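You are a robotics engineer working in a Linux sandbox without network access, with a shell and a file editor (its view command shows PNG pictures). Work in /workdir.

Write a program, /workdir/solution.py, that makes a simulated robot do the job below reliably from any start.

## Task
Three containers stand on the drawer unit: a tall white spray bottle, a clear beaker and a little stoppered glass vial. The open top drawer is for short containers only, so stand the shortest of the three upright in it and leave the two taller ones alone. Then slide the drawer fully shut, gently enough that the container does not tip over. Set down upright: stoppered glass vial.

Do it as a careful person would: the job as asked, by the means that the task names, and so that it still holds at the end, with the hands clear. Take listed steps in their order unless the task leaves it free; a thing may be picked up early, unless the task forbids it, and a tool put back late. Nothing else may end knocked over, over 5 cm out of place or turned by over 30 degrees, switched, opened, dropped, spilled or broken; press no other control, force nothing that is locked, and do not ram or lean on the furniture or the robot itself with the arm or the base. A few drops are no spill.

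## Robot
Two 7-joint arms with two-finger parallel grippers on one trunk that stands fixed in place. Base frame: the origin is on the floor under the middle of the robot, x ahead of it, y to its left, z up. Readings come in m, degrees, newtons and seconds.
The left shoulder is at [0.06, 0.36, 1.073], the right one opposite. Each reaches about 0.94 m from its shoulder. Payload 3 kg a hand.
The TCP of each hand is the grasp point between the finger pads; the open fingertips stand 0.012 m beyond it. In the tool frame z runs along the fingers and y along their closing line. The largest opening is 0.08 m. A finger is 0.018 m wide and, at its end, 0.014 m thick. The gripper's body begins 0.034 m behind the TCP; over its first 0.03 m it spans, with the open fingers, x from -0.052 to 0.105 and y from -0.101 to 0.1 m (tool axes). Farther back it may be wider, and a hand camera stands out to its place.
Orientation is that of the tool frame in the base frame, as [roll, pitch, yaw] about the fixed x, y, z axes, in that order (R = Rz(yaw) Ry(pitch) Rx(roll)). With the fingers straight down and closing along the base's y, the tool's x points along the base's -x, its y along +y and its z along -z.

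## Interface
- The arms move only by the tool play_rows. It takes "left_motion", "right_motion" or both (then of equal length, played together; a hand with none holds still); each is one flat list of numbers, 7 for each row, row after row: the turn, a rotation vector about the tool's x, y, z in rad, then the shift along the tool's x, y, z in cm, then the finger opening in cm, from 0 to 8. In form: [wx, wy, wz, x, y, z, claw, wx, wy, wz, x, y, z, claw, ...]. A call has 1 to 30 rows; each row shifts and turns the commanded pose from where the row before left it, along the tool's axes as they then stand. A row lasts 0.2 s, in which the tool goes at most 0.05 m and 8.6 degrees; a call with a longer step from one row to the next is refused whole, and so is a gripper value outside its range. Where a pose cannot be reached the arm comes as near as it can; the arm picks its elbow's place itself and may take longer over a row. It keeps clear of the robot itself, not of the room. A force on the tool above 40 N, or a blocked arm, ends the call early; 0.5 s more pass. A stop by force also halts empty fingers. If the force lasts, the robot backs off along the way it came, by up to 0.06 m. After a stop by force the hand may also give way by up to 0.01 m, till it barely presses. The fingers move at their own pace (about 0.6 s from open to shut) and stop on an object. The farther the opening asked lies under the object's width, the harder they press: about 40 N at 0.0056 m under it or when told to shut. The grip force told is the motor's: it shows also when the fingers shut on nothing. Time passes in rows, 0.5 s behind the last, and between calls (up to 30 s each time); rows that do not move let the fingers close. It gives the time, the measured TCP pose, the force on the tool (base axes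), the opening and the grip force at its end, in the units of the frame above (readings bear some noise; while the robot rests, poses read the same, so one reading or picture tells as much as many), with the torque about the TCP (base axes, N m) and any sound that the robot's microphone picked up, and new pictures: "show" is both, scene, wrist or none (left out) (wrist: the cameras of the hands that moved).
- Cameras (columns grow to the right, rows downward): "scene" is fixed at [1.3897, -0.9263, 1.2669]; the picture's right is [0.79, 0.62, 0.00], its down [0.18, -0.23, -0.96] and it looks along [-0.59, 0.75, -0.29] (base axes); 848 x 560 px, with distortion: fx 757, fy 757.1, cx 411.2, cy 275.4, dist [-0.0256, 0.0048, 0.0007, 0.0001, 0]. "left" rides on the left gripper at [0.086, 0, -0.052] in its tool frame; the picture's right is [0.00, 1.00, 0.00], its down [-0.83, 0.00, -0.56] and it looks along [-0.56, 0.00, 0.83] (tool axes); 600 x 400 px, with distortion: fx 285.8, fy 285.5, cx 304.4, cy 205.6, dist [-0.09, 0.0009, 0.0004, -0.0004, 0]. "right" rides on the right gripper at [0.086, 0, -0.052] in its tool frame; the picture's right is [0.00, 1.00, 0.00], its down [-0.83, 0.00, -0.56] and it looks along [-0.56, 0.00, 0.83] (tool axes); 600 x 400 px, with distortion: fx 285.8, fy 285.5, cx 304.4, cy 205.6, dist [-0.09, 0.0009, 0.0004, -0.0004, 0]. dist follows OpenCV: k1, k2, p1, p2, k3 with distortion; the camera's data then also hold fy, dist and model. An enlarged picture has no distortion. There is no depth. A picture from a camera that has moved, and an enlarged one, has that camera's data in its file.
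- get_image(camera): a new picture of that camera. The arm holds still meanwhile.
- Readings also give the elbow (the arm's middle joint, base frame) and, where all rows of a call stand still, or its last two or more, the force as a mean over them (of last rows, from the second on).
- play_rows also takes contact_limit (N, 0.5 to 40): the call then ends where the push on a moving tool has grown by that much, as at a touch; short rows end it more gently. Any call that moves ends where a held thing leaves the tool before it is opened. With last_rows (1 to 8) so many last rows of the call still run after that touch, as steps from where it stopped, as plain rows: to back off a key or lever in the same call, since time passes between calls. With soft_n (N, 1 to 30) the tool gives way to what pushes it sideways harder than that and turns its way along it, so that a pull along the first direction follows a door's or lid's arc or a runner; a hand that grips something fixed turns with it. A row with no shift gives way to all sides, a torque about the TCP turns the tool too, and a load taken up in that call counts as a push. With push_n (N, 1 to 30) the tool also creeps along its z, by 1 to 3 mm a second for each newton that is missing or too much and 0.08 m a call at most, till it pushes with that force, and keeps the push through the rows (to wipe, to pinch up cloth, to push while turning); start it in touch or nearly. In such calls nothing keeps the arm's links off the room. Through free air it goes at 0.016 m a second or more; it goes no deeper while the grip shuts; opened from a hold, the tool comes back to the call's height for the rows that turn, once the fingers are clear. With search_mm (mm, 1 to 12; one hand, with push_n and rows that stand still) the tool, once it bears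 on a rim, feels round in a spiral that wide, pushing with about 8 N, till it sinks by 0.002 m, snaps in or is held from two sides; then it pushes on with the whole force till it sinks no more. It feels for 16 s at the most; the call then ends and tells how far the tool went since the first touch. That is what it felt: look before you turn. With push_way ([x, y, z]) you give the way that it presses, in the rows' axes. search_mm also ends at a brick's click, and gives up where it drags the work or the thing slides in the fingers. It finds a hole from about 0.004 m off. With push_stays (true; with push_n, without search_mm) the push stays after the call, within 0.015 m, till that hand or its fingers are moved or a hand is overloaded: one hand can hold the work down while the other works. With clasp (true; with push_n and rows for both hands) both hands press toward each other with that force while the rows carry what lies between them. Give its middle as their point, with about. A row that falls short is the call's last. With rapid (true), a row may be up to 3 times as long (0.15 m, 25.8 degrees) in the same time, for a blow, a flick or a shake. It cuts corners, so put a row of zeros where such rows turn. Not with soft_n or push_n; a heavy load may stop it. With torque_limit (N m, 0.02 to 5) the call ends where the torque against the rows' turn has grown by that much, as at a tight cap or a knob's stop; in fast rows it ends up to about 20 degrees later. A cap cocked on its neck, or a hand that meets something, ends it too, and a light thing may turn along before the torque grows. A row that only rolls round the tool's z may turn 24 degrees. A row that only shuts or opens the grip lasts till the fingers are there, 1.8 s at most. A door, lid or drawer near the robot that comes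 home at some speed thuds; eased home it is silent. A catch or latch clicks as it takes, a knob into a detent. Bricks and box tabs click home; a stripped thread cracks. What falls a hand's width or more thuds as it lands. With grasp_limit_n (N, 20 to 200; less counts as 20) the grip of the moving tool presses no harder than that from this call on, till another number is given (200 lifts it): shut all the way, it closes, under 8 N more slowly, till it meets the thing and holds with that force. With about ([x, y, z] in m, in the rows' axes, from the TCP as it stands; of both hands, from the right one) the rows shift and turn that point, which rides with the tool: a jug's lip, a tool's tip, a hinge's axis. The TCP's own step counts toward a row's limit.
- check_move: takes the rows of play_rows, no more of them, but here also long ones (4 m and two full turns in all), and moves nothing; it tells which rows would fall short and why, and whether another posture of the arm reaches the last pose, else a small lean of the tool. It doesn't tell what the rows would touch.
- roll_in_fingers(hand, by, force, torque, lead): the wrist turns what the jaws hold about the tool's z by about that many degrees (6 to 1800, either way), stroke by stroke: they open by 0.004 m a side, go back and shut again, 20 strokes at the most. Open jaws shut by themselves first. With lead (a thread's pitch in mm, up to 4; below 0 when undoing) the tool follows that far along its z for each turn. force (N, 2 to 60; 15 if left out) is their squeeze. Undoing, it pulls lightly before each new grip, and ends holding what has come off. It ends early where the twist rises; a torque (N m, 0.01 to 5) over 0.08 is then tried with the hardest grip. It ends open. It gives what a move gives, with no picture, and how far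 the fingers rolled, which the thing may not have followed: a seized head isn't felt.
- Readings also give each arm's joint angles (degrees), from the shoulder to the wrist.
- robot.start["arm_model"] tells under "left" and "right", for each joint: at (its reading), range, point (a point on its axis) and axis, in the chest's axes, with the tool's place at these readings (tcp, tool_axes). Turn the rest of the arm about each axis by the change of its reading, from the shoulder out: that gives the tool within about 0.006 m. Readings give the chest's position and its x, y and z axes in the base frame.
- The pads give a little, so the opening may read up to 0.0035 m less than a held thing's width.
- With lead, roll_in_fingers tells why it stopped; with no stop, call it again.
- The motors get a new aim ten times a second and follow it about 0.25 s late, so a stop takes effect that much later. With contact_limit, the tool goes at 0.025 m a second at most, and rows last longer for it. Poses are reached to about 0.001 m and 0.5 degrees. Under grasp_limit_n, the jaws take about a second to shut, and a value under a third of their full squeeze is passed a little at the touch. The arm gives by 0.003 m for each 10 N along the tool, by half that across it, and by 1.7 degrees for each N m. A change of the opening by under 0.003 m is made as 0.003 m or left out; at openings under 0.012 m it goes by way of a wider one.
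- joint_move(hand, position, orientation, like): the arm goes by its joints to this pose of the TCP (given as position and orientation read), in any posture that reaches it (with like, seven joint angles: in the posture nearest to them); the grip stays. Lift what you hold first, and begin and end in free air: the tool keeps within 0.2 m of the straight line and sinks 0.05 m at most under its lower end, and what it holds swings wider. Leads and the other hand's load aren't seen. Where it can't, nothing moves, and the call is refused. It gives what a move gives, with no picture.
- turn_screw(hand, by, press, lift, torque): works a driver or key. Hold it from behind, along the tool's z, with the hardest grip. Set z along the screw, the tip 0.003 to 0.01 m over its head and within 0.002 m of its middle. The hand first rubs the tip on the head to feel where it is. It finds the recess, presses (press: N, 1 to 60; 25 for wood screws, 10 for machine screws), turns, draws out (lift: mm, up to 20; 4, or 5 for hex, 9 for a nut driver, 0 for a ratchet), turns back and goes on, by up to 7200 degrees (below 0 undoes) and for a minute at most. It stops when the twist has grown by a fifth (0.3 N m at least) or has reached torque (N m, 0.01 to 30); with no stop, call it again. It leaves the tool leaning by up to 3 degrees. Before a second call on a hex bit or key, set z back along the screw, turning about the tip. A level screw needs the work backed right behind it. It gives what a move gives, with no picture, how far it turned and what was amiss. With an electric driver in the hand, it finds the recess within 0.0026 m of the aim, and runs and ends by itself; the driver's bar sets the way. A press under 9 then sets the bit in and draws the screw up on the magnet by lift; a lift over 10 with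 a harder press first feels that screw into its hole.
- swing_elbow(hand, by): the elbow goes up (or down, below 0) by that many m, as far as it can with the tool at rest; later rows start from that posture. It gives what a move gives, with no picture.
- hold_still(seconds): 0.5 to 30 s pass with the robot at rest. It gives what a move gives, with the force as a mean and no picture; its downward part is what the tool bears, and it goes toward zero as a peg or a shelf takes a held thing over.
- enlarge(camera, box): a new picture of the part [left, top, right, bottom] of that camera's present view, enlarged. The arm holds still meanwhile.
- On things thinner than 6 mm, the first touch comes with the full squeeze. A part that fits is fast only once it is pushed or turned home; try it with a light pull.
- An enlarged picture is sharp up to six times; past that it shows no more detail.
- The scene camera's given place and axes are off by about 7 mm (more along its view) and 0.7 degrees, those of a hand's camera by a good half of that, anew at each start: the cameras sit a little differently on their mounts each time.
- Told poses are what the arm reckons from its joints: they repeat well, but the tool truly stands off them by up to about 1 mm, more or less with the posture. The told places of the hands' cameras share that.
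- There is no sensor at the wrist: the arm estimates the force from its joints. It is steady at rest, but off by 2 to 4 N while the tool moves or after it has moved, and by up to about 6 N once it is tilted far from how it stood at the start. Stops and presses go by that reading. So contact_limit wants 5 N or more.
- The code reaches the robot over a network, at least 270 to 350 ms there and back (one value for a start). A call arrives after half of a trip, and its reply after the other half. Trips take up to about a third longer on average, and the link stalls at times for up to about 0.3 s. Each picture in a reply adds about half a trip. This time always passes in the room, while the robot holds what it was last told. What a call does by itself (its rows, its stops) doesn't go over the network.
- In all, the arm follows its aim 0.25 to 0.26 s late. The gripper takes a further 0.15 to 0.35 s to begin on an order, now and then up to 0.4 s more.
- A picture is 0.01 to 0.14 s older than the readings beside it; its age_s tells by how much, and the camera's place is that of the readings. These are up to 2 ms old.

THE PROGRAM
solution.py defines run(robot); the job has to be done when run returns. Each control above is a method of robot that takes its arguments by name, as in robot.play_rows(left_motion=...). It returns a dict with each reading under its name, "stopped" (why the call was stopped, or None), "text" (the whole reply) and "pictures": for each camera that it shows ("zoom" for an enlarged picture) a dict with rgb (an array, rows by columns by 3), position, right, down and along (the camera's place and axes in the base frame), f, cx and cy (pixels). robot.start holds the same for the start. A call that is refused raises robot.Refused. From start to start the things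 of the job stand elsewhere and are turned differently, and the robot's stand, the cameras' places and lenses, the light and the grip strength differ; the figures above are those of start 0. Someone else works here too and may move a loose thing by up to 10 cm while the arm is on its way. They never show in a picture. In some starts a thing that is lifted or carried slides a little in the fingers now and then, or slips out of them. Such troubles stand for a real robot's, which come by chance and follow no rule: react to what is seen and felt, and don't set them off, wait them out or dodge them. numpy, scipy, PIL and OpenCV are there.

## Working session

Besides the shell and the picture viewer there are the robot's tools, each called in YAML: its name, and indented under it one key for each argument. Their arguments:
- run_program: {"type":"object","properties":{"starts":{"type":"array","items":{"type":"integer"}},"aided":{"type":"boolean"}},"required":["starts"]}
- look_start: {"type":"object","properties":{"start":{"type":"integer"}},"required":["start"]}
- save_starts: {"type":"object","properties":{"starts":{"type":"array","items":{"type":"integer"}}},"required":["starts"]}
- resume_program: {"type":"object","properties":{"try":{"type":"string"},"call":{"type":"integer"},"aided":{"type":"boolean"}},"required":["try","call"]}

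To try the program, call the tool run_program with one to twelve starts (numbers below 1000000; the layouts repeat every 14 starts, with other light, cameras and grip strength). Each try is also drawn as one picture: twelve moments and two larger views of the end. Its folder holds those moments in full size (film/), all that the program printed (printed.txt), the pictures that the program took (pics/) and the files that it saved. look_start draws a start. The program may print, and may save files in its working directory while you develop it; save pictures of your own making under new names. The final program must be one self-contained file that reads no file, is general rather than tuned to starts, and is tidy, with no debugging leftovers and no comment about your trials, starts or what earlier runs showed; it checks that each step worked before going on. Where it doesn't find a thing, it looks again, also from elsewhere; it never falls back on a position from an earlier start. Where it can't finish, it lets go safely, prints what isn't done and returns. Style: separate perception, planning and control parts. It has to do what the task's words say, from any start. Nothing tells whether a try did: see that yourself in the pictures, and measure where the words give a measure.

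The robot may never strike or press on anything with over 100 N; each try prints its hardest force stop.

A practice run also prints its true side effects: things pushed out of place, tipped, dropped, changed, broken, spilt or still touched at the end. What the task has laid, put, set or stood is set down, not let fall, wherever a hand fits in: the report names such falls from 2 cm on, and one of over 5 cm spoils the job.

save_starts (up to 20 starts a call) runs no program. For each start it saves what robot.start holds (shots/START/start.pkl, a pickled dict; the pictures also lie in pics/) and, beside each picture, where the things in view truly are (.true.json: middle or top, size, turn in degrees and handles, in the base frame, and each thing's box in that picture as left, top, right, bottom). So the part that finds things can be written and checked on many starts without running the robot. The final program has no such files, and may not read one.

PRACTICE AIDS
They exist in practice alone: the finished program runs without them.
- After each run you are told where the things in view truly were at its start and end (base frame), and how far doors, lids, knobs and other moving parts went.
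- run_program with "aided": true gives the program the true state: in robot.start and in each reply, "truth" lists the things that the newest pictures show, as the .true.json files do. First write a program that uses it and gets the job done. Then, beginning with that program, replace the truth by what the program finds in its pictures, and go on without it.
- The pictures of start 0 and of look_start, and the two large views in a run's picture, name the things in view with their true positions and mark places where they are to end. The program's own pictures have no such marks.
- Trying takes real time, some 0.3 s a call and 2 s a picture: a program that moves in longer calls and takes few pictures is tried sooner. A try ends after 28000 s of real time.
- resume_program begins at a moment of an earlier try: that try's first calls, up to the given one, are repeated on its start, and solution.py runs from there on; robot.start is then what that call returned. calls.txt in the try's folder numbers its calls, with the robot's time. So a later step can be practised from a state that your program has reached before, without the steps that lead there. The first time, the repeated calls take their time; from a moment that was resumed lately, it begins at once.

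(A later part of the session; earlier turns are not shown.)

```bash
cd /workdir/dev && cat build.sh && cat parts/a_head.py parts/b_unit.py
```

```text
#!/bin/bash
cd /workdir/dev/parts
cat a_head.py b_unit.py b2_cal.py c_vial.py d_plan.py e_control.py f_job.py > /workdir/solution.py
if [ "$1" = final ]; then sed -i '/#DEV/d' /workdir/solution.py; else cat $@ z_dev.py >> /workdir/solution.py; fi
"""Stand the stoppered vial in the open top drawer, then ease the drawer shut.

Parts: the shapes of the things, perception, planning, control and the job itself.
Lengths are in metres and angles in radians, unless a name says otherwise.
"""
import itertools
from dataclasses import dataclass, replace

import cv2
import numpy as np
from scipy import ndimage
from scipy.spatial.transform import Rotation

# ======================================================================================
# Shapes
# ======================================================================================

UP = np.array([0.0, 0.0, 1.0])

WORKTOP_Z, WORKTOP_HALF_WIDTH, WORKTOP_DEPTH, WORKTOP_THICKNESS = 0.870, 0.305, 0.60, 0.04
WORKTOP_BEVEL = 0.004
OVERHANG = 0.029                     # of the worktop over the face of the shut drawer
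TRAVEL = 0.445                       # of the drawer on its runners
PANEL_Z, PANEL_HALF_WIDTH, PANEL_THICKNESS, PANEL_HEIGHT = 0.826, 0.297, 0.019, 0.165
WALL_Z, WALL_THICKNESS = 0.800, 0.0135
FLOOR_Z, INSIDE_HALF_WIDTH, INSIDE_DEPTH = 0.728, 0.2555, 0.456
HANDLE_Z, HANDLE_HALF_WIDTH, HANDLE_REACH, HANDLE_RADIUS = 0.761, 0.105, 0.041, 0.006

VIAL_RADIUS, VIAL_HEIGHT, STOPPER_RADIUS = 0.012, 0.051, 0.0095


def level(heading):
    """The horizontal unit vector with this heading."""
    return np.array([np.cos(heading), np.sin(heading), 0.0])


def heading_of(vector):
    return float(np.arctan2(vector[1], vector[0]))


def at_height(point, z):
    return np.array([point[0], point[1], z])


@dataclass(frozen=True)
class Unit:
    """The drawer unit. Its frame lies on the floor under the middle of the worktop's front
    edge; the axes are `out` (the way the drawer opens), `across` and up."""
    origin: np.ndarray
    heading: float
    opening: float
    support: float = 0.0             # length of the edges seen that bear this pose out

    @property
    def out(self):
        return level(self.heading)

    @property
    def axes(self):
        return np.column_stack([self.out, np.cross(UP, self.out), UP])

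    @property
    def face(self):
        """How far the drawer's face stands out from the worktop's edge."""
        return self.opening - OVERHANG

    @property
    def inner_front(self):
        return self.face - PANEL_THICKNESS - WALL_THICKNESS

    def to_base(self, out, across, z):
        return self.origin + self.axes @ np.array([out, across, z])

    def to_local(self, points):
        return (np.asarray(points) - self.origin) @ self.axes


# ======================================================================================
# Perception
# ======================================================================================

class View:
    """One picture with its camera."""

    def __init__(self, picture):
        self.rgb = np.asarray(picture["rgb"], np.uint8)
        self.position = np.asarray(picture["position"], float)
        self.axes = np.array([picture["right"], picture["down"], picture["along"]], float)
        self.lens = np.array([[picture["f"], 0, picture["cx"]],
                              [0, picture.get("fy", picture["f"]), picture["cy"]], [0, 0, 1]], float)
        self.distortion = np.asarray(picture.get("dist", np.zeros(5)), float)
        grey = self.rgb.astype(np.float32).mean(axis=2)
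        self.shade = np.log(cv2.GaussianBlur(grey, (0, 0), 0.8) + 12)

    def rays(self, pixels):
        pixels = np.asarray(pixels, float)
        flat = cv2.undistortPointsIter(pixels.reshape(-1, 1, 2), self.lens, self.distortion, None, None,
                                       (cv2.TERM_CRITERIA_COUNT, 30, 0)).reshape(pixels.shape)
        return flat @ self.axes[:2] + self.axes[2]

    def on_plane(self, rays, z):
        """Where the rays meet the level plane at height z."""
        return self.position + rays * (z - self.position[2]) / rays[..., 2:]

    def project(self, points):
        """The pixels of the points, and which of them lie in the picture."""
        local = (np.asarray(points) - self.position) @ self.axes.T
        depth = np.maximum(local[..., 2], 1e-3)
        x, y = local[..., 0] / depth, local[..., 1] / depth
        k1, k2, p1, p2, k3 = self.distortion
        r2 = np.minimum(x * x + y * y, 3.0)
        radial = 1 + r2 * (k1 + r2 * (k2 + r2 * k3))
        u = self.lens[0, 0] * (x * radial + 2 * p1 * x * y + p2 * (r2 + 2 * x * x)) + self.lens[0, 2]
        v = self.lens[1, 1] * (y * radial + 2 * p2 * x * y + p1 * (r2 + 2 * y * y)) + self.lens[1, 2]
        rows, columns = self.shade.shape
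        inside = (local[..., 2] > 0.01) & (r2 < 3.0) & (u >= 0) & (u <= columns - 1) & (v >= 0) & (v <= rows - 1)
        return np.stack([u, v], axis=-1), inside

    def straight_edges(self):
        """Straight edges under the horizon, each as the two rays through its ends."""
        stretched = cv2.normalize(self.shade, None, 0, 255, cv2.NORM_MINMAX).astype(np.uint8)
        found = cv2.createLineSegmentDetector(cv2.LSD_REFINE_STD, 0.8, 0.6, 1.2).detect(stretched)[0]
        ends = np.zeros((0, 2, 2)) if found is None else found.reshape(-1, 2, 2)
        ends = ends[np.linalg.norm(ends[:, 0] - ends[:, 1], axis=1) > 16]
        if not len(ends):
            return np.zeros((0, 2, 3))
        rays = self.rays(ends)
        return rays[(rays[..., 2] < -0.08).all(axis=1)]


# Level edges of the furniture: height, the axis they run along (0 out, 1 across), their place on
# the other axis, their span, and their weight. The drawer's are counted from its face.
_RIM = (-0.41, -PANEL_THICKNESS)
DRAWER_EDGES = (
    [(PANEL_Z, 1, place, (-PANEL_HALF_WIDTH, PANEL_HALF_WIDTH), 1.0) for place in (0.0, -PANEL_THICKNESS)]
    + [(WALL_Z, 0, side * (INSIDE_HALF_WIDTH + WALL_THICKNESS), _RIM, 1.0) for side in (-1, 1)]
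    + [(WALL_Z, 0, side * INSIDE_HALF_WIDTH, _RIM, 0.5) for side in (-1, 1)]
    + [(HANDLE_Z, 1, HANDLE_REACH - HANDLE_RADIUS, (-HANDLE_HALF_WIDTH, HANDLE_HALF_WIDTH), 0.5)])
WORKTOP_EDGES = (
    [(WORKTOP_Z, 1, -WORKTOP_BEVEL, (-WORKTOP_HALF_WIDTH, WORKTOP_HALF_WIDTH), 1.5)]
    + [(WORKTOP_Z - WORKTOP_THICKNESS, 1, 0.0, (-WORKTOP_HALF_WIDTH, WORKTOP_HALF_WIDTH), 0.5)]
    + [(WORKTOP_Z, 0, side * (WORKTOP_HALF_WIDTH - WORKTOP_BEVEL), (-WORKTOP_DEPTH, 0.0), 1.0) for side in (-1, 1)])


def edge_votes(view, rays, edges, frame, grids, blur):
    """For each place (out, across) on the grids: how much of the edges the view shows there."""
    votes = np.zeros((len(grids[0]), len(grids[1])))
    for z, run, place, (begin, end), weight in edges:
        ends = frame.to_local(view.on_plane(rays, z))
        extent = np.abs(ends[:, 1] - ends[:, 0])
        ends = ends[extent[:, 1 - run] < 0.08 * extent[:, run]]
        along, beside = np.sort(ends[..., run], axis=1), ends[..., 1 - run]
        overlap = np.minimum(along[:, 1:], grids[run] + end) - np.maximum(along[:, :1], grids[run] + begin)
        excess = along[:, 1:] - along[:, :1] - overlap
        covered = np.maximum(overlap - excess, 0)
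        miss = beside[..., None] - (grids[1 - run] + place)
        near = np.exp(-0.5 * (miss ** 2).mean(axis=1) / blur ** 2)
        length = np.minimum(covered.T @ near, end - begin)
        votes += weight * (length if run == 0 else length.T)
    return votes


def search_unit(sightings, centre, headings, reach, cell, openings):
    """The best pose of the unit round `centre`. A sighting is (view, its edges, its error)."""
    count = round(reach / cell)
    grid = np.arange(-count, count + 1) * cell
    shifts = np.arange(round((openings[1] - openings[0]) / cell) + 1)
    face_grid = np.arange(-count, count + len(shifts)) * cell + openings[0] - OVERHANG
    best = Unit(centre, 0.0, 0.0)
    for heading in headings:
        frame = Unit(centre, heading, 0.0)
        worktop, drawer = 0.0, 0.0
        for view, rays, error in sightings:
            slack = 1 + 2 * int(error / cell)
            blur = max(0.7 * cell, 0.004, 0.4 * error)
            worktop += ndimage.maximum_filter(edge_votes(view, rays, WORKTOP_EDGES, frame, (grid, grid), blur), slack)
            drawer += ndimage.maximum_filter(edge_votes(view, rays, DRAWER_EDGES, frame, (face_grid, grid), blur), slack)
        slid = np.lib.stride_tricks.sliding_window_view(drawer, len(shifts), axis=0)
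        faces_robot = grid < frame.to_local(np.zeros(3))[0]
        total = (worktop + slid.max(axis=2)) * faces_robot[:, None]
        i, j = np.unravel_index(total.argmax(), total.shape)
        if total[i, j] > best.support:
            opening = openings[0] + cell * slid[i, j].argmax()
            best = Unit(frame.to_base(grid[i], grid[j], 0.0), heading, opening, total[i, j])
    return best


def find_unit(scene_views, hand_views):
    """Looks for the unit with its open drawer anywhere before the robot."""
    sightings = ([(view, view.straight_edges(), 0.025) for view in scene_views]
                 + [(view, view.straight_edges(), 0.0) for view in hand_views])
    return search_unit(sightings, np.array([0.6, 0.0, 0.0]), np.radians(np.arange(0.5, 360, 2.0)),
                       1.0, 0.012, (0.6 * TRAVEL, TRAVEL + 0.01))


def refine_unit(unit, hand_views):
    """Sharpens a rough pose of the unit with the hands' cameras."""
    sightings = [(view, view.straight_edges(), 0.0) for view in hand_views]
    return search_unit(sightings, unit.origin, unit.heading + np.radians(np.arange(-4, 4.1, 0.25)),
                       0.08, 0.002, (0.6 * TRAVEL, TRAVEL + 0.006))
```

```bash
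cd /workdir/dev && cat parts/b2_cal.py parts/c_vial.py
```

```text
def pad_outline(opening):
    """Pairs of points, in the tool's frame, just inside and just outside the black finger pads."""
    half, thickness, tip, root = 0.009, 0.009, 0.0095, -0.0058
    edges = [((half, 0.002, tip), (half, 0.008, tip), (0, 0, 1)),
             ((-half, 0.002, root), (-half, 0.008, root), (0, 0, -1)),
             ((half, thickness, tip - 0.002), (half, thickness, root + 0.002), (0, 1, 0)),
             ((half - 0.004, thickness, root), (0.002 - half, thickness, root), (0, 1, 0))]
    pairs = np.vstack([np.linspace(begin, end, 5)[:, None] + np.outer((-0.0006, 0.0006), outward)
                       for begin, end, outward in edges]) + (0, opening / 2, 0)
    return np.vstack([pairs, pairs * (1, -1, 1)])


def find_mount_error(sightings):
    """How far a hand's camera sits from its told place, in the tool's axes, going by where it shows
    the pads. A sighting is (view, the TCP's position, the tool's axes, the opening)."""
    best = np.zeros(3)
    for cell in (0.0013, 0.0002):
        errors = best + np.array(list(itertools.product(np.arange(-10, 11) * cell, repeat=3)))
        contrast = 0.0
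        for view, position, axes, opening in sightings:
            pixels = view.project(position + (pad_outline(opening) - errors[:, None, None]) @ axes.T)[0]
            shade = ndimage.map_coordinates(view.shade, [pixels[..., 1], pixels[..., 0]], order=1, mode="nearest")
            contrast += np.tanh((shade[..., 1] - shade[..., 0]) / 0.6).mean(axis=1) / len(sightings)
        best = errors[contrast.argmax()]
    find_mount_error.contrast = contrast.max()  #DEV
    return best if contrast.max() > 0.25 else np.zeros(3)


@dataclass(frozen=True)
class Surface:
    """A level rectangle on which the vial can be, with its bounds in the unit's frame."""
    name: str
    z: float
    out: tuple
    across: tuple


def worktop_of(unit):
    return Surface("worktop", WORKTOP_Z, (-WORKTOP_DEPTH, 0.0), (-WORKTOP_HALF_WIDTH, WORKTOP_HALF_WIDTH))


def drawer_floor_of(unit):
    return Surface("drawer", FLOOR_Z, (unit.inner_front - INSIDE_DEPTH, unit.inner_front),
                   (-INSIDE_HALF_WIDTH, INSIDE_HALF_WIDTH))


@dataclass(frozen=True)
class Vial:
    """The vial as seen: the middle of its foot, and the way from there to its stopper."""
    foot: np.ndarray
    axis: np.ndarray
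    surface: Surface
    score: float

    @property
    def upright(self):
        return self.axis[2] > 0.9


def clear_of_fingers(view, points):
    """Which of the points a hand's camera shows beyond its own fingers."""
    local = (points - view.position) @ view.axes.T
    return view.project(points)[1] & (local[..., 1] < 0.27 * local[..., 2])


def plan_view(view, unit, out, across, z, cell):
    """A level rectangle as seen from straight above: its points, their shade, and which are seen."""
    grids = np.meshgrid(np.arange(*out, cell), np.arange(*across, cell), [z], indexing="ij")
    points = unit.origin + np.concatenate(grids, axis=-1) @ unit.axes.T
    pixels = view.project(points)[0].astype(np.float32)
    pixels_per_cell = cell * view.lens[0, 0] / abs(view.position[2] - z)
    smooth = cv2.GaussianBlur(view.shade, (0, 0), max(0.3, 0.5 * pixels_per_cell))
    shade = cv2.remap(smooth, pixels, None, cv2.INTER_LINEAR, borderMode=cv2.BORDER_REPLICATE)
    return points, shade, clear_of_fingers(view, points)


def shifted(image, offset):
    """The image as sampled `offset` (rows, columns) away from each pixel."""
    move = np.array([[1, 0, offset[1]], [0, 1, offset[0]]], np.float32)
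    return cv2.warpAffine(image, move, image.shape[::-1], flags=cv2.INTER_LINEAR | cv2.WARP_INVERSE_MAP,
                          borderMode=cv2.BORDER_REPLICATE)


def dark_disc_score(shade, radius, rim):
    """How sharply the shade rises outward all round a circle about each pixel."""
    steps = []
    for angle in np.linspace(0, 2 * np.pi, 16, endpoint=False):
        inner, outer = (shifted(shade, level(angle) * (radius + side * rim)) for side in (-1, 1))
        steps.append(outer - inner - 0.5 * np.abs(inner - shade))
    return np.sort(steps, axis=0)[1:10].mean(axis=0)


def find_standing_vial(view, unit, surface):
    """The best match for the dark round stopper of a vial that stands on the surface."""
    z, cell = surface.z + VIAL_HEIGHT, 0.001
    if view.position[2] < z + 0.05:
        return None
    points, shade, seen = plan_view(view, unit, surface.out, surface.across, z, cell)
    rim = max(0.0016, 1.8 * (view.position[2] - z) / view.lens[0, 0])
    score = np.where(seen, dark_disc_score(shade, STOPPER_RADIUS / cell, rim / cell), -1.0)
    i, j = np.unravel_index(score.argmax(), score.shape)
    if score[i, j] < 0.04:
        return None
    window = np.s_[max(i - 3, 0):i + 4, max(j - 3, 0):j + 4]
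    weights = np.maximum(score[window] - 0.5 * score[i, j], 0)
    centre = np.tensordot(weights, points[window], 2) / weights.sum()
    return Vial(at_height(centre, surface.z), UP, surface, float(score[i, j]))


def find_clutter(view, unit, vial):
    """Points on the sharp outlines of the other things on the worktop; its reflections are soft."""
    fine = cv2.GaussianBlur(view.shade, (0, 0), 1.0)
    sharp = np.abs(fine - cv2.GaussianBlur(fine, (0, 0), 2.5)) > 0.035
    labels, _ = ndimage.label(sharp, np.ones((3, 3)))
    sharp &= np.bincount(labels.ravel())[labels] > 30
    pixels = np.argwhere(sharp)[::5, ::-1]
    if not len(pixels):
        return np.zeros((0, 3))
    rays = view.rays(pixels)
    rays = rays[rays[:, 2] < -0.1]
    points = view.on_plane(rays, WORKTOP_Z + 0.01)
    out, across, _ = unit.to_local(points).T
    to_vial = vial.foot + vial.axis * VIAL_HEIGHT / 2 - view.position
    beside_vial = np.linalg.norm(np.cross(rays, to_vial), axis=1) / np.linalg.norm(rays, axis=1)
    return points[(out < -0.025) & (out > 0.025 - WORKTOP_DEPTH) & (np.abs(across) < WORKTOP_HALF_WIDTH - 0.03)
                  & (beside_vial > (0.024 if vial.upright else 0.036)) & clear_of_fingers(view, points)]
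```

```bash
cd /workdir/dev && cat parts/d_plan.py
```

```text
# ======================================================================================
# Planning
# ======================================================================================

def wrapped(angle):
    return (angle + np.pi) % (2 * np.pi) - np.pi


@dataclass(frozen=True)
class Pose:
    """A pose of the TCP with the closing line level. The hand's camera stands out toward `heading`;
    a positive tilt swings the fingers from straight down toward it, which lifts the camera."""
    position: np.ndarray
    heading: float
    tilt: float

    @property
    def axes(self):
        return tool_axes(self.heading, self.tilt)

    @property
    def numbers(self):
        return np.array([*self.position, self.heading, self.tilt])

    def moved(self, shift):
        return replace(self, position=self.position + shift)

    def backed(self, distance):
        return self.moved(-distance * self.axes[:, 2])

    def at_height(self, z):
        return replace(self, position=at_height(self.position, z))


def tool_axes(heading, tilt):
    ch, sh, ct, st = np.cos(heading), np.sin(heading), np.cos(tilt), np.sin(tilt)
    rows = [[ct * ch, sh, st * ch], [ct * sh, -ch, st * sh], [st, 0 * st, -ct]]
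    return np.moveaxis(np.array(rows), (0, 1), (-2, -1))


def box_points(xs, ys, zs):
    return np.array(list(itertools.product(xs, ys, zs)))


CAMERA_IN_TOOL = np.array([0.086, 0.0, -0.052])
FINGER_HALF_WIDTH, FINGER_THICKNESS, FINGERTIP = 0.009, 0.014, 0.012
HAND_POINTS = np.vstack([
    box_points((-0.02, 0.02), np.linspace(-0.1, 0.1, 15), (-0.034,)),
    box_points((-0.032, 0.0, 0.032), np.linspace(-0.102, 0.102, 15), (-0.055, -0.075, -0.1)),
    box_points((-0.052,), (-0.02, 0.0, 0.02), (-0.036, -0.055, -0.075)),
    box_points((0.07, 0.087, 0.105), (-0.015, 0.015), (-0.036, -0.052, -0.07))])


def finger_points(opening):
    sides = [side * (opening / 2 + depth) for side in (-1, 1) for depth in (0.0, FINGER_THICKNESS)]
    roots = [side * (opening / 2 + 0.026) for side in (-1, 1)]
    widths = (-FINGER_HALF_WIDTH, FINGER_HALF_WIDTH)
    return np.vstack([box_points(widths, sides, (-0.008, 0.008)), box_points(widths, roots, (-0.03,))])


class ArmModel:
    """The kinematics of one arm, for many postures (rows of joint angles) at once."""

    def __init__(self, start, side):
        model = start["arm_model"][side]
        chest, chest_axes = np.array(start["chest position"]), np.array(start["chest axes"])
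        self.home = np.radians(model["at"])
        self.low, self.high = np.radians(model["range"]).T
        self.points = chest + np.array([*model["point"], model["tcp"]]) @ chest_axes
        self.axes = np.array(model["axis"]) @ chest_axes
        self.tool = Rotation.from_euler("xyz", start[f"{side}_orientation"], degrees=True).as_matrix()
        self.shoulder = self.points[0]

    def forward(self, joints):
        """The places of the seven joints and the TCP, the joints' axes and the tool's axes."""
        turn = np.tile(np.eye(3), (len(joints), 1, 1))
        points, axes = [np.tile(self.shoulder, (len(joints), 1))], []
        for k, axis in enumerate(self.axes):
            axes.append(turn @ axis)
            turn = turn @ Rotation.from_rotvec(np.outer(joints[:, k] - self.home[k], axis)).as_matrix()
            points.append(points[-1] + turn @ (self.points[k + 1] - self.points[k]))
        return np.stack(points, axis=1), np.stack(axes, axis=1), turn @ self.tool

    def guess(self, poses):
        """The elbow-up posture of the start, swung round toward each pose."""
        reach = poses[:, :3] - self.shoulder
        swing = wrapped(np.arctan2(reach[:, 1], reach[:, 0]) - heading_of(self.points[7] - self.shoulder))
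        joints = np.tile(self.home, (len(poses), 1))
        joints[:, 0] += swing * np.sign(self.axes[0, 2])
        joints[:, 6] += (poses[:, 3] - heading_of(self.tool[:, 0]) - swing) * np.sign(self.axes[6, 2])
        middle = (self.low[6] + self.high[6]) / 2
        joints[:, 6] = middle + wrapped(joints[:, 6] - middle)
        return np.clip(joints, self.low, self.high)

    def solve(self, joints, poses, rounds):
        """Postures near the given ones that reach the poses, and by how much they miss them."""
        goal_axes = tool_axes(poses[:, 3], poses[:, 4])
        for _ in range(rounds):
            points, axes, tool = self.forward(joints)
            turn = Rotation.from_matrix(goal_axes @ tool.transpose(0, 2, 1)).as_rotvec()
            error = np.hstack([poses[:, :3] - points[:, 7], 0.3 * turn])
            effects = np.concatenate([np.cross(axes, points[:, 7:] - points[:, :7]), 0.3 * axes], axis=2)
            damped = effects.transpose(0, 2, 1) @ effects + 2e-4 * np.eye(6)
            step = (effects @ np.linalg.solve(damped, error[..., None]))[..., 0]
            step /= np.maximum(1, np.abs(step).max(axis=1, keepdims=True) / 0.25)
            joints = np.clip(joints + step, self.low, self.high)
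        return joints, np.linalg.norm(error, axis=1)

    def link_spheres(self, joints):
        """The middles of spheres of LINK_RADIUS that cover the arm from the elbow to the hand."""
        points, axes, tool = self.forward(joints)
        elbow, wrist, flange = points[:, 3], points[:, 4], points[:, 6]
        spheres = [elbow + share * (wrist - elbow) for share in (0.0, 0.25, 0.5)]
        spheres += [elbow + share * (wrist - elbow) + side * axes[:, 5]
                    for share in (0.75, 1.0) for side in (-0.05, 0.05)]
        spheres += [flange + depth * tool[:, :, 2] for depth in (-0.125, -0.075, -0.03)]
        return np.stack(spheres, axis=1)

    def column_spheres(self):
        return self.shoulder - np.outer(np.arange(0.0, 0.4, 0.05), UP)


LINK_RADIUS = 0.058


def furniture_boxes(unit, opening):
    """The unit as boxes ((out), (across), (up)) in its own frame."""
    face = opening - OVERHANG
    front = face - PANEL_THICKNESS
    back = front - WALL_THICKNESS - INSIDE_DEPTH
    inner, outer = INSIDE_HALF_WIDTH, INSIDE_HALF_WIDTH + WALL_THICKNESS
    width, under = (-WORKTOP_HALF_WIDTH, WORKTOP_HALF_WIDTH), FLOOR_Z - 0.05
    handle = (-HANDLE_HALF_WIDTH, HANDLE_HALF_WIDTH)
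    return np.array([
        [(-WORKTOP_DEPTH, 0.0), width, (WORKTOP_Z - WORKTOP_THICKNESS, WORKTOP_Z)],
        [(-WORKTOP_DEPTH, HANDLE_REACH - OVERHANG), width, (0.0, PANEL_Z - PANEL_HEIGHT - 0.04)],
        [(-WORKTOP_DEPTH, back), width, (0.0, WORKTOP_Z)],
        [(back, front), (-outer, outer), (under, FLOOR_Z)],
        [(back, front), (inner, outer), (under, WALL_Z)],
        [(back, front), (-outer, -inner), (under, WALL_Z)],
        [(front - WALL_THICKNESS, front), (-outer, outer), (under, WALL_Z)],
        [(front, face), (-PANEL_HALF_WIDTH, PANEL_HALF_WIDTH), (PANEL_Z - PANEL_HEIGHT, PANEL_Z)],
        [(face, face + HANDLE_REACH), handle, (HANDLE_Z - HANDLE_RADIUS, HANDLE_Z + HANDLE_RADIUS)]])


def gap_to_boxes(points, boxes):
    """For each set of points, its least distance to the boxes; negative inside one."""
    gaps = np.full(len(points), np.inf)
    for box in boxes:
        beyond = np.maximum(box[:, 0] - points, points - box[:, 1])
        gap = np.linalg.norm(np.maximum(beyond, 0), axis=-1) + np.minimum(beyond.max(axis=-1), 0)
        gaps = np.minimum(gaps, gap.min(axis=1))
    return gaps


@dataclass
class Plan:
    """Named poses in their order, the cost of choosing them, and the posture to begin in."""
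    poses: dict
    cost: float
    joints: np.ndarray = None

    def __getitem__(self, name):
        return self.poses[name]


GRIP_HEIGHT = 0.020                  # of the pads over the vial's foot: on the glass, under its shoulder
GRIP_OPENING = 0.056
RUN_UP = 0.035                       # from where the fingers come down to where they meet the drawer
CLEAR_Z = PANEL_Z + 0.13             # the hand may swing about over the drawer at this height


class Planner:
    """Chooses, for one arm, ways that it can reach and that keep it clear of everything else."""

    def __init__(self, model, unit, other_arm):
        self.model, self.unit = model, unit
        self.robot_spheres = np.vstack([model.column_spheres(), other_arm])

    def bearing(self, point):
        return heading_of(point - self.model.shoulder)

    def ease(self, joints, poses, miss, opening):
        """1 for a posture with room to spare, 0 or less for one that can't be used."""
        model, unit, boxes = self.model, self.unit, furniture_boxes(self.unit, opening)
        links = model.link_spheres(joints)
        hand = poses[:, None, :3] + HAND_POINTS @ tool_axes(poses[:, 3], poses[:, 4]).transpose(0, 2, 1)
        moving = np.concatenate([links, hand[:, ::7]], axis=1)
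        to_robot = np.linalg.norm(moving[:, :, None] - self.robot_spheres, axis=-1).min(axis=(1, 2))
        to_limits = np.degrees(np.minimum(joints - model.low, model.high - joints).min(axis=1))
        stretch = np.linalg.norm(links[:, 5:7].mean(axis=1) - model.shoulder, axis=1)
        return np.min([np.where(miss < 0.003, 1.0, -1.0), (to_limits - 2) / 12, (0.712 - stretch) / 0.025,
                       (gap_to_boxes(unit.to_local(links), boxes) - LINK_RADIUS - 0.008) / 0.035,
                       (gap_to_boxes(unit.to_local(hand), boxes) - 0.002) / 0.012,
                       (to_robot - 0.15) / 0.08], axis=0)

    def choose(self, plans, openings=None):
        """The best usable one of the plans, or None. `openings`: the drawer's, at each of the poses."""
        if not plans:
            return None
        ways = np.array([[pose.numbers for pose in plan.poses.values()] for plan in plans])
        ways[..., 3] = np.unwrap(ways[..., 3], axis=1)
        openings = openings or [self.unit.opening] * ways.shape[1]
        first, miss = self.model.solve(self.model.guess(ways[:, 0]), ways[:, 0], 25)
        joints, ease = first.copy(), self.ease(first, ways[:, 0], miss, openings[0])
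        for k, share in itertools.product(range(1, ways.shape[1]), (1 / 3, 2 / 3, 1.0)):
            alive = np.flatnonzero(ease > 0)
            if not len(alive):
                return None
            poses = ways[alive, k - 1] + share * (ways[alive, k] - ways[alive, k - 1])
            joints[alive], miss = self.model.solve(joints[alive], poses, 6)
            opening = openings[k - 1] + share * (openings[k] - openings[k - 1])
            ease[alive] = np.minimum(ease[alive], self.ease(joints[alive], poses, miss, opening))
        best = np.argmax(np.where(ease > 0, ease - [plan.cost for plan in plans], -np.inf))
        self.last_ease = ease[best]  #DEV
        return replace(plans[best], joints=first[best]) if ease[best] > 0 else None

    def look_at(self, target, distance, swing=0.0):
        """A pose from which the hand's camera looks down at the target."""
        plans = []
        for turn, tilt in itertools.product(np.radians(np.arange(-45, 46, 15)), np.radians(np.arange(10, 71, 6))):
            pose = Pose(target, self.bearing(target) + turn, tilt)
            sight = pose.axes @ np.array([-0.48, 0.0, 0.877])
            pose = pose.moved(-distance * sight - pose.axes @ CAMERA_IN_TOOL)
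            plans.append(Plan({"look": pose}, 0.5 * abs(turn - swing) + abs(tilt - np.radians(38))))
        return self.choose(plans)

    def drawer_spots(self):
        """Places to stand the vial on the open part of the drawer's floor, with their costs."""
        middle = self.unit.inner_front / 2
        return [(self.unit.to_base(middle + out, across, FLOOR_Z), 1.5 * np.hypot(out, across))
                for out in (-0.04, 0.0, 0.04) for across in (-0.1, -0.05, 0.0, 0.05, 0.1)]

    def transfer(self, vial, clutter):
        """Takes the standing vial by its body and stands it in the drawer."""
        plans = []
        for turn, tilt in itertools.product(np.radians(np.arange(-60, 61, 10)), np.radians((14, 22, 30, 36, 42, 48))):
            grip = Pose(vial.foot + GRIP_HEIGHT * UP, self.bearing(vial.foot) + turn, tilt)
            cost = 0.4 * abs(turn) + abs(tilt - np.radians(36)) + crowding(grip, clutter)
            for spot, spot_cost in self.drawer_spots():
                down = Pose(spot + GRIP_HEIGHT * UP, self.bearing(spot), tilt)
                lifted = grip.moved(lift_over(clutter, vial.foot, spot) * UP)
                plans.append(Plan({"above": grip.backed(0.06).moved(0.06 * UP), "grip": grip, "lifted": lifted,
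                                   "over": down.at_height(lifted.position[2]), "down": down}, cost + spot_cost))
        return self.choose(plans)

    def push(self, final_opening):
        """Pushes the drawer in with the shut fingertips, on its handle or the upper rim of its face."""
        unit, touches, plans = self.unit, [], []
        own_side = np.sign(unit.to_local(self.model.shoulder)[1])
        inward = unit.heading + np.pi
        for across, turn, tilt in itertools.product((0.0, 0.08, 0.16, 0.24), np.radians(np.arange(-45, 46, 15)),
                                                    np.radians((15, 30))):
            touch = Pose(unit.to_base(unit.face, own_side * across, PANEL_Z - 0.006), inward + turn, tilt)
            lead = np.abs(unit.out @ touch.axes) @ (FINGER_HALF_WIDTH, FINGER_THICKNESS, FINGERTIP)
            touches.append((touch.moved(lead * unit.out), 0.1 + 0.3 * abs(turn) + abs(across - 0.08)))
        if final_opening == 0:       # only the handle stands proud of the worktop in the end
            for across, turn, tilt in itertools.product((0.0, 0.04), np.radians((-10, 0, 10)), np.radians((68, 76))):
                bar = unit.to_base(unit.face + HANDLE_REACH - HANDLE_RADIUS, own_side * across, HANDLE_Z)
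                touches.append((Pose(bar, inward + turn, tilt).backed(FINGERTIP + HANDLE_RADIUS), abs(turn)))
        for touch, cost in touches:
            ready = touch.moved(RUN_UP * unit.out)
            plans.append(Plan({"above": ready.at_height(CLEAR_Z), "ready": ready, "touch": touch,
                               "home": touch.moved((final_opening - unit.opening) * unit.out)}, cost))
        return self.choose(plans, [unit.opening] * 3 + [final_opening])


def crowding(grip, clutter):
    """The cost of a grip that brings the fingers or the hand near other things."""
    if not len(clutter):
        return 0.0
    cost = 0.0
    for points, room, weight in ((finger_points(GRIP_OPENING), 0.02, 2.0), (HAND_POINTS[:30], 0.03, 0.6)):
        outline = (grip.position + points @ grip.axes.T)[:, None, :2]
        cost += weight * max(0.0, 1 - np.linalg.norm(outline - clutter[:, :2], axis=-1).min() / room)
    return cost


def lift_over(clutter, begin, end):
    """How far to lift the vial for a carry from `begin` to `end`."""
    way = (end - begin)[:2]
    offsets = clutter[:, :2] - begin[:2]
    aside = offsets - np.outer(np.clip(offsets @ way / max(way @ way, 1e-9), 0, 1), way)
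    return 0.045 if (np.linalg.norm(aside, axis=1) < 0.04).any() else 0.02
```

```bash
cd /workdir/dev && cat parts/e_control.py parts/f_job.py parts/z_dev.py parts/x_drop.py; cat common.py sheet.py summ.py
```

```text
# ======================================================================================
# Control
# ======================================================================================

class Trouble(Exception):
    """A step didn't work out."""


ROW_TIME, ROWS_PER_CALL = 0.2, 30
GRIP_FORCE = 25.0


class Arm:
    """Moves one arm and keeps its newest readings."""

    def __init__(self, robot, side):
        self.robot, self.side, self.reply = robot, side, robot.start
        self.model = ArmModel(robot.start, side)
        self.opening = self.width

    def reading(self, name):
        return np.asarray(self.reply[f"{self.side}_{name}"], float)

    @property
    def position(self):
        return self.reading("position")

    @property
    def axes(self):
        return Rotation.from_euler("xyz", self.reading("orientation"), degrees=True).as_matrix()

    @property
    def pose(self):
        axes = self.axes
        return Pose(self.position, heading_of(np.cross(UP, axes[:, 1])), np.arctan2(axes[2, 0], -axes[2, 2]))

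    @property
    def width(self):
        return float(self.reading("gripper_width"))

    def body_spheres(self):
        joints = np.radians(self.reading("joint angles"))[None]
        return np.vstack([self.model.link_spheres(joints)[0], self.model.column_spheres(), self.position])

    def look(self):
        return View(self.robot.get_image(camera=self.side)["pictures"][self.side])

    def play(self, rows, **options):
        """Plays the rows; gives the reason if they were stopped, else None."""
        claw = float(np.clip(100 * self.opening, 0, 8))
        for begin in range(0, len(rows), ROWS_PER_CALL):
            motion = [float(value) for row in rows[begin:begin + ROWS_PER_CALL] for value in (*row, claw)]
            self.reply = self.robot.play_rows(**{f"{self.side}_motion": motion}, **options)
            if self.reply["stopped"]:
                return self.reply["stopped"]
        return None

    def rows_through(self, poses, speed, eased):
        rows, here, axes = [], self.pose.numbers, self.axes
        for pose in poses:
            begin, change = here, pose.numbers - here
            change[3] = wrapped(change[3])
            steps = max(np.linalg.norm(change[:3]) / (speed * ROW_TIME), np.linalg.norm(change[3:]) / np.radians(7))
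            shares = np.linspace(0, 1, 1 + max(1, int(np.ceil(steps * (1.5 if eased else 1)))))[1:]
            for share in (3 - 2 * shares) * shares ** 2 if eased else shares:
                there = begin + share * change
                next_axes = tool_axes(there[3], there[4])
                rows.append([*Rotation.from_matrix(axes.T @ next_axes).as_rotvec(), *(100 * (there - here)[:3] @ axes)])
                here, axes = there, next_axes
        return rows

    def move(self, *poses, speed=0.2):
        """Goes through free air by way of the poses."""
        stopped = self.play(self.rows_through(poses, speed, eased=True))
        if stopped:
            raise Trouble(stopped)
        if np.linalg.norm(self.position - poses[-1].position) > 0.012:
            raise Trouble("the arm fell short of its goal")

    def feel_toward(self, pose, speed, force):
        """Creeps toward the pose; tells whether it met something on the way."""
        return self.play(self.rows_through([pose], speed, eased=False), contact_limit=force) is not None

    def take_posture(self, pose, joints):
        """Goes to the pose by the joints, which lets the wrist turn right round."""
        self.reply = self.robot.joint_move(
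            hand=self.side, position=pose.position.tolist(), like=np.degrees(joints).tolist(),
            orientation=Rotation.from_matrix(pose.axes).as_euler("xyz", degrees=True).tolist())
        if self.reply["stopped"]:
            raise Trouble(self.reply["stopped"])

    def set_fingers(self, opening):
        self.opening = opening
        self.play([np.zeros(6)], grasp_limit_n=GRIP_FORCE)

    def tuck_in(self):
        """Draws the hand up and back before its own shoulder, out of the other arm's way."""
        self.move(replace(self.pose, position=self.model.shoulder + np.array([0.40, 0.0, 0.22])))


def run(robot):
    V={c:View(p) for c,p in robot.start['pictures'].items()}
    unit=find_unit([V['scene']],[V['left'],V['right']]); print(unit)
    arm,idle=Arm(robot,'left'),Arm(robot,'right')
    idle.tuck_in()
    P=Planner(arm.model,unit,idle.body_spheres())
    pl=P.look_at(unit.to_base(unit.inner_front/2,0,FLOOR_Z),.52)
    arm.take_posture(pl['look'],pl.joints); v1=arm.look()
    pl=P.look_at(unit.to_base(-.14,-.05,WORKTOP_Z),.36)
    arm.move(pl['look']); v2=arm.look()
    unit=P.unit=refine_unit(unit,[V['left'],V['right'],v1,v2]); print(unit)
    arm.opening=GRIP_OPENING
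    view=v2
    for k in range(4):
        vial=find_standing_vial(view,unit,worktop_of(unit)); print(vial)
        pl=P.transfer(vial,find_clutter(view,unit,vial)); print(pl,P.last_ease)
        arm.move(pl['above']); view=arm.look()
        v=find_standing_vial(view,unit,worktop_of(unit)); print(v)
        if v is None or np.linalg.norm(v.foot-vial.foot)>.012:
            arm.move(P.look_at(unit.to_base(-.14,-.05,WORKTOP_Z),.36)['look']); view=arm.look(); continue
        arm.move(pl['grip'].moved(v.foot-vial.foot).backed(.055),speed=.1); view=arm.look()
        v=find_standing_vial(view,unit,worktop_of(unit)); print(v)
        if v is None or np.linalg.norm(v.foot-vial.foot)>.012:
            arm.move(P.look_at(unit.to_base(-.14,-.05,WORKTOP_Z),.36)['look']); view=arm.look(); continue
        break
    d=v.foot-vial.foot
    arm.move(pl['grip'].moved(d),speed=.06); arm.look()
    arm.set_fingers(0); arm.look()
    try:
        arm.move(pl['lifted'].moved(d),speed=.05); arm.look()
        arm.move(pl['over'],speed=.15); arm.look()
        arm.move(pl['down'].moved(.02*UP),speed=.15); arm.look()
        robot.get_image(camera='scene')
        print(arm.feel_toward(pl['down'].moved(-.006*UP),.0075,6)); arm.look()
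    except Trouble as e:
        print('TROUBLE',e); arm.look(); robot.get_image(camera='scene')
        arm.opening=.08
        arm.move(arm.pose.moved(.1*UP)); arm.look()
        arm.move(P.look_at(unit.to_base(-.14,-.05,WORKTOP_Z),.36)['look']); arm.look()
        arm.move(P.look_at(unit.to_base(unit.inner_front/2,0,FLOOR_Z),.42)['look']); arm.look()
        return
    arm.set_fingers(GRIP_OPENING)
    arm.move(arm.pose.backed(.055),speed=.06); print(find_standing_vial(arm.look(),unit,drawer_floor_of(unit)))
    arm.move(arm.pose.at_height(CLEAR_Z))
    arm.opening=0
    pl=P.push(.22); print(pl,P.last_ease)
    arm.move(pl['above'],pl['ready']); arm.look()
    print(arm.feel_toward(pl['home'],.025,15))
    arm.move(arm.pose.moved(.03*unit.out),arm.pose.moved(.04*unit.out).at_height(CLEAR_Z))
    P.unit=replace(unit,opening=.22)
    pl=P.push(0); print(pl,P.last_ease)
    arm.move(pl['above']); arm.look(); arm.move(pl['ready']); arm.look()
    print(arm.feel_toward(pl['home'].moved(.015*unit.out),.025,15))
    print(arm.feel_toward(pl['home'].moved(-.02*unit.out),.0075,12))
    print('short by',(arm.position-pl['home'].position)@unit.out); arm.look()
    arm.move(arm.pose.moved(.06*unit.out),speed=.08); arm.look()
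    arm.move(arm.pose.moved(.06*unit.out).at_height(CLEAR_Z)); arm.look(); robot.get_image(camera='scene')

_run=run
import builtins as _b
_f=open('dev.txt','w')
def dprint(*a): _b.print(*a,file=_f,flush=True)
def print(*a):
    dprint(*a)
    if not globals().get('QUIET'): _b.print(*a)
class _Spy:
    def __init__(s,r): s._r=r; s.start=r.start; s.Refused=r.Refused; s.n=0; s.log=[]
    def __getattr__(s,name):
        f=getattr(s._r,name)
        def g(**k):
            s.n+=1; l=f(**k)
            side='right' if 'right_motion' in k or k.get('hand')=='right' else 'left'
            if side+'_position' in l:
                dprint('  #',s.n,name[:5],'t',l['t'],l[side+'_position'],l[side+'_orientation'],'F',l[side+'_wrist_force'],'w',l[side+'_gripper_width'],l[side+'_grasp_force'],'q',[round(x) for x in l[side+'_joint angles']],l['stopped'] or '',[x for x in l['text'].split('\n') if not x.startswith(('left','right','t:','chest','stopped'))] or '')
            else:
                tr=[(t['centre'],t.get('tilt')) for t in l.get('truth') or [] if t['name']=='stoppered vial']
                dprint('  #',s.n,name,k,tr or '')
                if l.get('truth') is not None: s.log.append((s.n,l['truth']))
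            return l
        return g
def run(robot):
    np.set_printoptions(precision=4,suppress=True,linewidth=250,legacy='1.25')
    s=_Spy(robot)
    try: _run(s)
    finally:
        if s.log:
            import json; json.dump(s.log,open('truth.json','w'))
QUIET=True
def run(robot):
    T={t['name']:t for t in robot.start['truth']}
    rng=np.random.default_rng(int(robot.start['left_position'][0]*1e4))
    V={c:View(p) for c,p in robot.start['pictures'].items()}
    unit=refine_unit(find_unit([V['scene']],[V['left'],V['right']]),[V['left'],V['right']])
    arm,idle=Arm(robot,'left'),Arm(robot,'right')
    idle.tuck_in()
    P=Planner(arm.model,unit,idle.body_spheres())
    vial=Vial(at_height(T['stoppered vial']['centre'],.87),UP,worktop_of(unit),1)
    pl=P.transfer(vial,np.zeros((0,3)))
    arm.take_posture(pl['above'].moved(.08*UP),pl.joints); arm.opening=GRIP_OPENING; arm.look()
    arm.move(pl['grip'].backed(.055),pl['grip'],speed=.1); arm.set_fingers(0); arm.move(pl['lifted'])
    mode=int(robot.start['left_position'][0]*1e4)%3; print('mode',mode)
    if mode==0: arm.move(replace(pl['lifted'].moved(.03*UP+.02*(unit.out)),tilt=pl['lifted'].tilt+.55))
    elif mode==1: arm.move(pl['over'])
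    else: arm.move(pl['over'],replace(pl['down'].moved(.05*UP),tilt=0.1,heading=pl['down'].heading+rng.uniform(0,2)))
    arm.set_fingers(GRIP_OPENING)
    arm.move(arm.pose.at_height(1.0))
    for dist,sw,off in((.36,0,.08),(.36,.5,.08),(.25,0,.04),(.17,0,0),(.17,.6,.02),(.13,-.3,0)):
        c=[t['centre'] for t in robot.get_image(camera='scene')['truth']+robot.get_image(camera='right')['truth'] if t['name']=='stoppered vial']
        c=np.array(c[0]) if c else vial.foot
        p=P.look_at(c+off*level(rng.uniform(0,7)),dist,sw)
        if p: arm.move(p['look']); arm.look()
import pickle,json,numpy as np,cv2
def load(i):
    d=pickle.load(open(f'/workdir/shots/{i}/start.pkl','rb'))
    T={}
    for c in('scene','left','right'):
        for t in json.load(open(f'/workdir/shots/{i}/pics/000_{c}.true.json'))['things']: T[t['name']]=t
    return d,T
def frame(T):
    t=T['top supply unit drawer inside']; o=np.array(t['top'][:2]+[0]); y=np.radians(t['yaw']-90)
    a=np.array([np.cos(y),np.sin(y),0]); return o,np.c_[a,np.cross([0,0,1],a),[0,0,1]]
def ray(p,uv):
    K=np.array([[p['f'],0,p['cx']],[0,p.get('fy',p['f']),p['cy']],[0,0,1]])
    n=cv2.undistortPoints(np.array(uv,float).reshape(-1,1,2),K,np.array(p.get('dist',np.zeros(5)),float)).reshape(2)
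    return n[0]*p['right']+n[1]*p['down']+p['along']
def hit(p,uv,z):
    r=ray(p,uv); return p['position']+r*(z-p['position'][2])/r[2]
import glob,re
def code(*names): return ''.join(open(f'/workdir/dev/parts/{n}.py').read() for n in (names or ('a_head','b_unit','b2_cal','c_vial','d_plan','e_control')))
def pic(f):
    p=json.load(open(f[:-4]+'.json'));p['rgb']=cv2.imread(f)[...,::-1];return p
np.set_printoptions(precision=4,suppress=True,linewidth=200,legacy='1.25')
def runviews(r):
    "list of (pic file, pos, axes, width, truth) for the left pictures of a run"
    from scipy.spatial.transform import Rotation
    d=f'/workdir/runs/{r}'; import os
    f=d+'/dev.txt' if os.path.exists(d+'/dev.txt') else d+'/printed.txt'
    P=sorted(glob.glob(d+'/pics/*_left.png'))[1:];out=[];st=None
    for l in open(f):
        m=re.search(r'# \d+ (play|joint)\S* t \S+ (\[.*?\]) (\[.*?\]) F .* w (\S+)',l)
        if m: st=(np.array(eval(m[2])),Rotation.from_euler('xyz',eval(m[3]),degrees=True).as_matrix(),float(m[4]))
        m=re.search(r"get_image \{'camera': 'left'\} ?(.*)",l)
        if m: out.append((P[len(out)],*st,eval(m[1])[0] if m[1].strip() else None))
    return out
import sys,cv2,numpy as np,glob
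def sheet(ims,n,out='/workdir/v/a.png'):
    while len(ims)%n: ims.append(ims[0]*0)
    cv2.imwrite(out,np.vstack([np.hstack(ims[i:i+n]) for i in range(0,len(ims),n)]))
def lab(im,t):
    im=np.ascontiguousarray(im); cv2.putText(im,t,(3,16),0,.5,(0,0,255),1); return im
def lefts(d): return sorted(glob.glob(f'/workdir/runs/{d}/pics/*_left.png'))
import sys,re,glob
for d in sorted(glob.glob(f'/workdir/runs/{sys.argv[1]}_start*'),key=lambda s:int(s.split('start')[-1])):
    L=open(d+'/dev.txt').read().split('\n'); out=[];last=None
    for l in L:
        m=re.search(r'# (\d+) get_image.*\[\(\[(.*)\], (\d+)\)\]',l)
        if m and int(m[1])<int(sys.argv[2]) and (m[2],m[3])!=last: out.append('%s:%s/%s'%(m[1],','.join('%d'%round(1000*float(x)) for x in m[2].split(',')),m[3])); last=(m[2],m[3])
        m=re.search(r'score=([\d.]{3,4})',l)
        if m: out.append('s'+m[1])
        if l.startswith(('TROUBLE','None','short')): out.append(l[:200] if l[0]!='s' else l[:15])
    print(d.split('/')[-1],' '.join(out))
```

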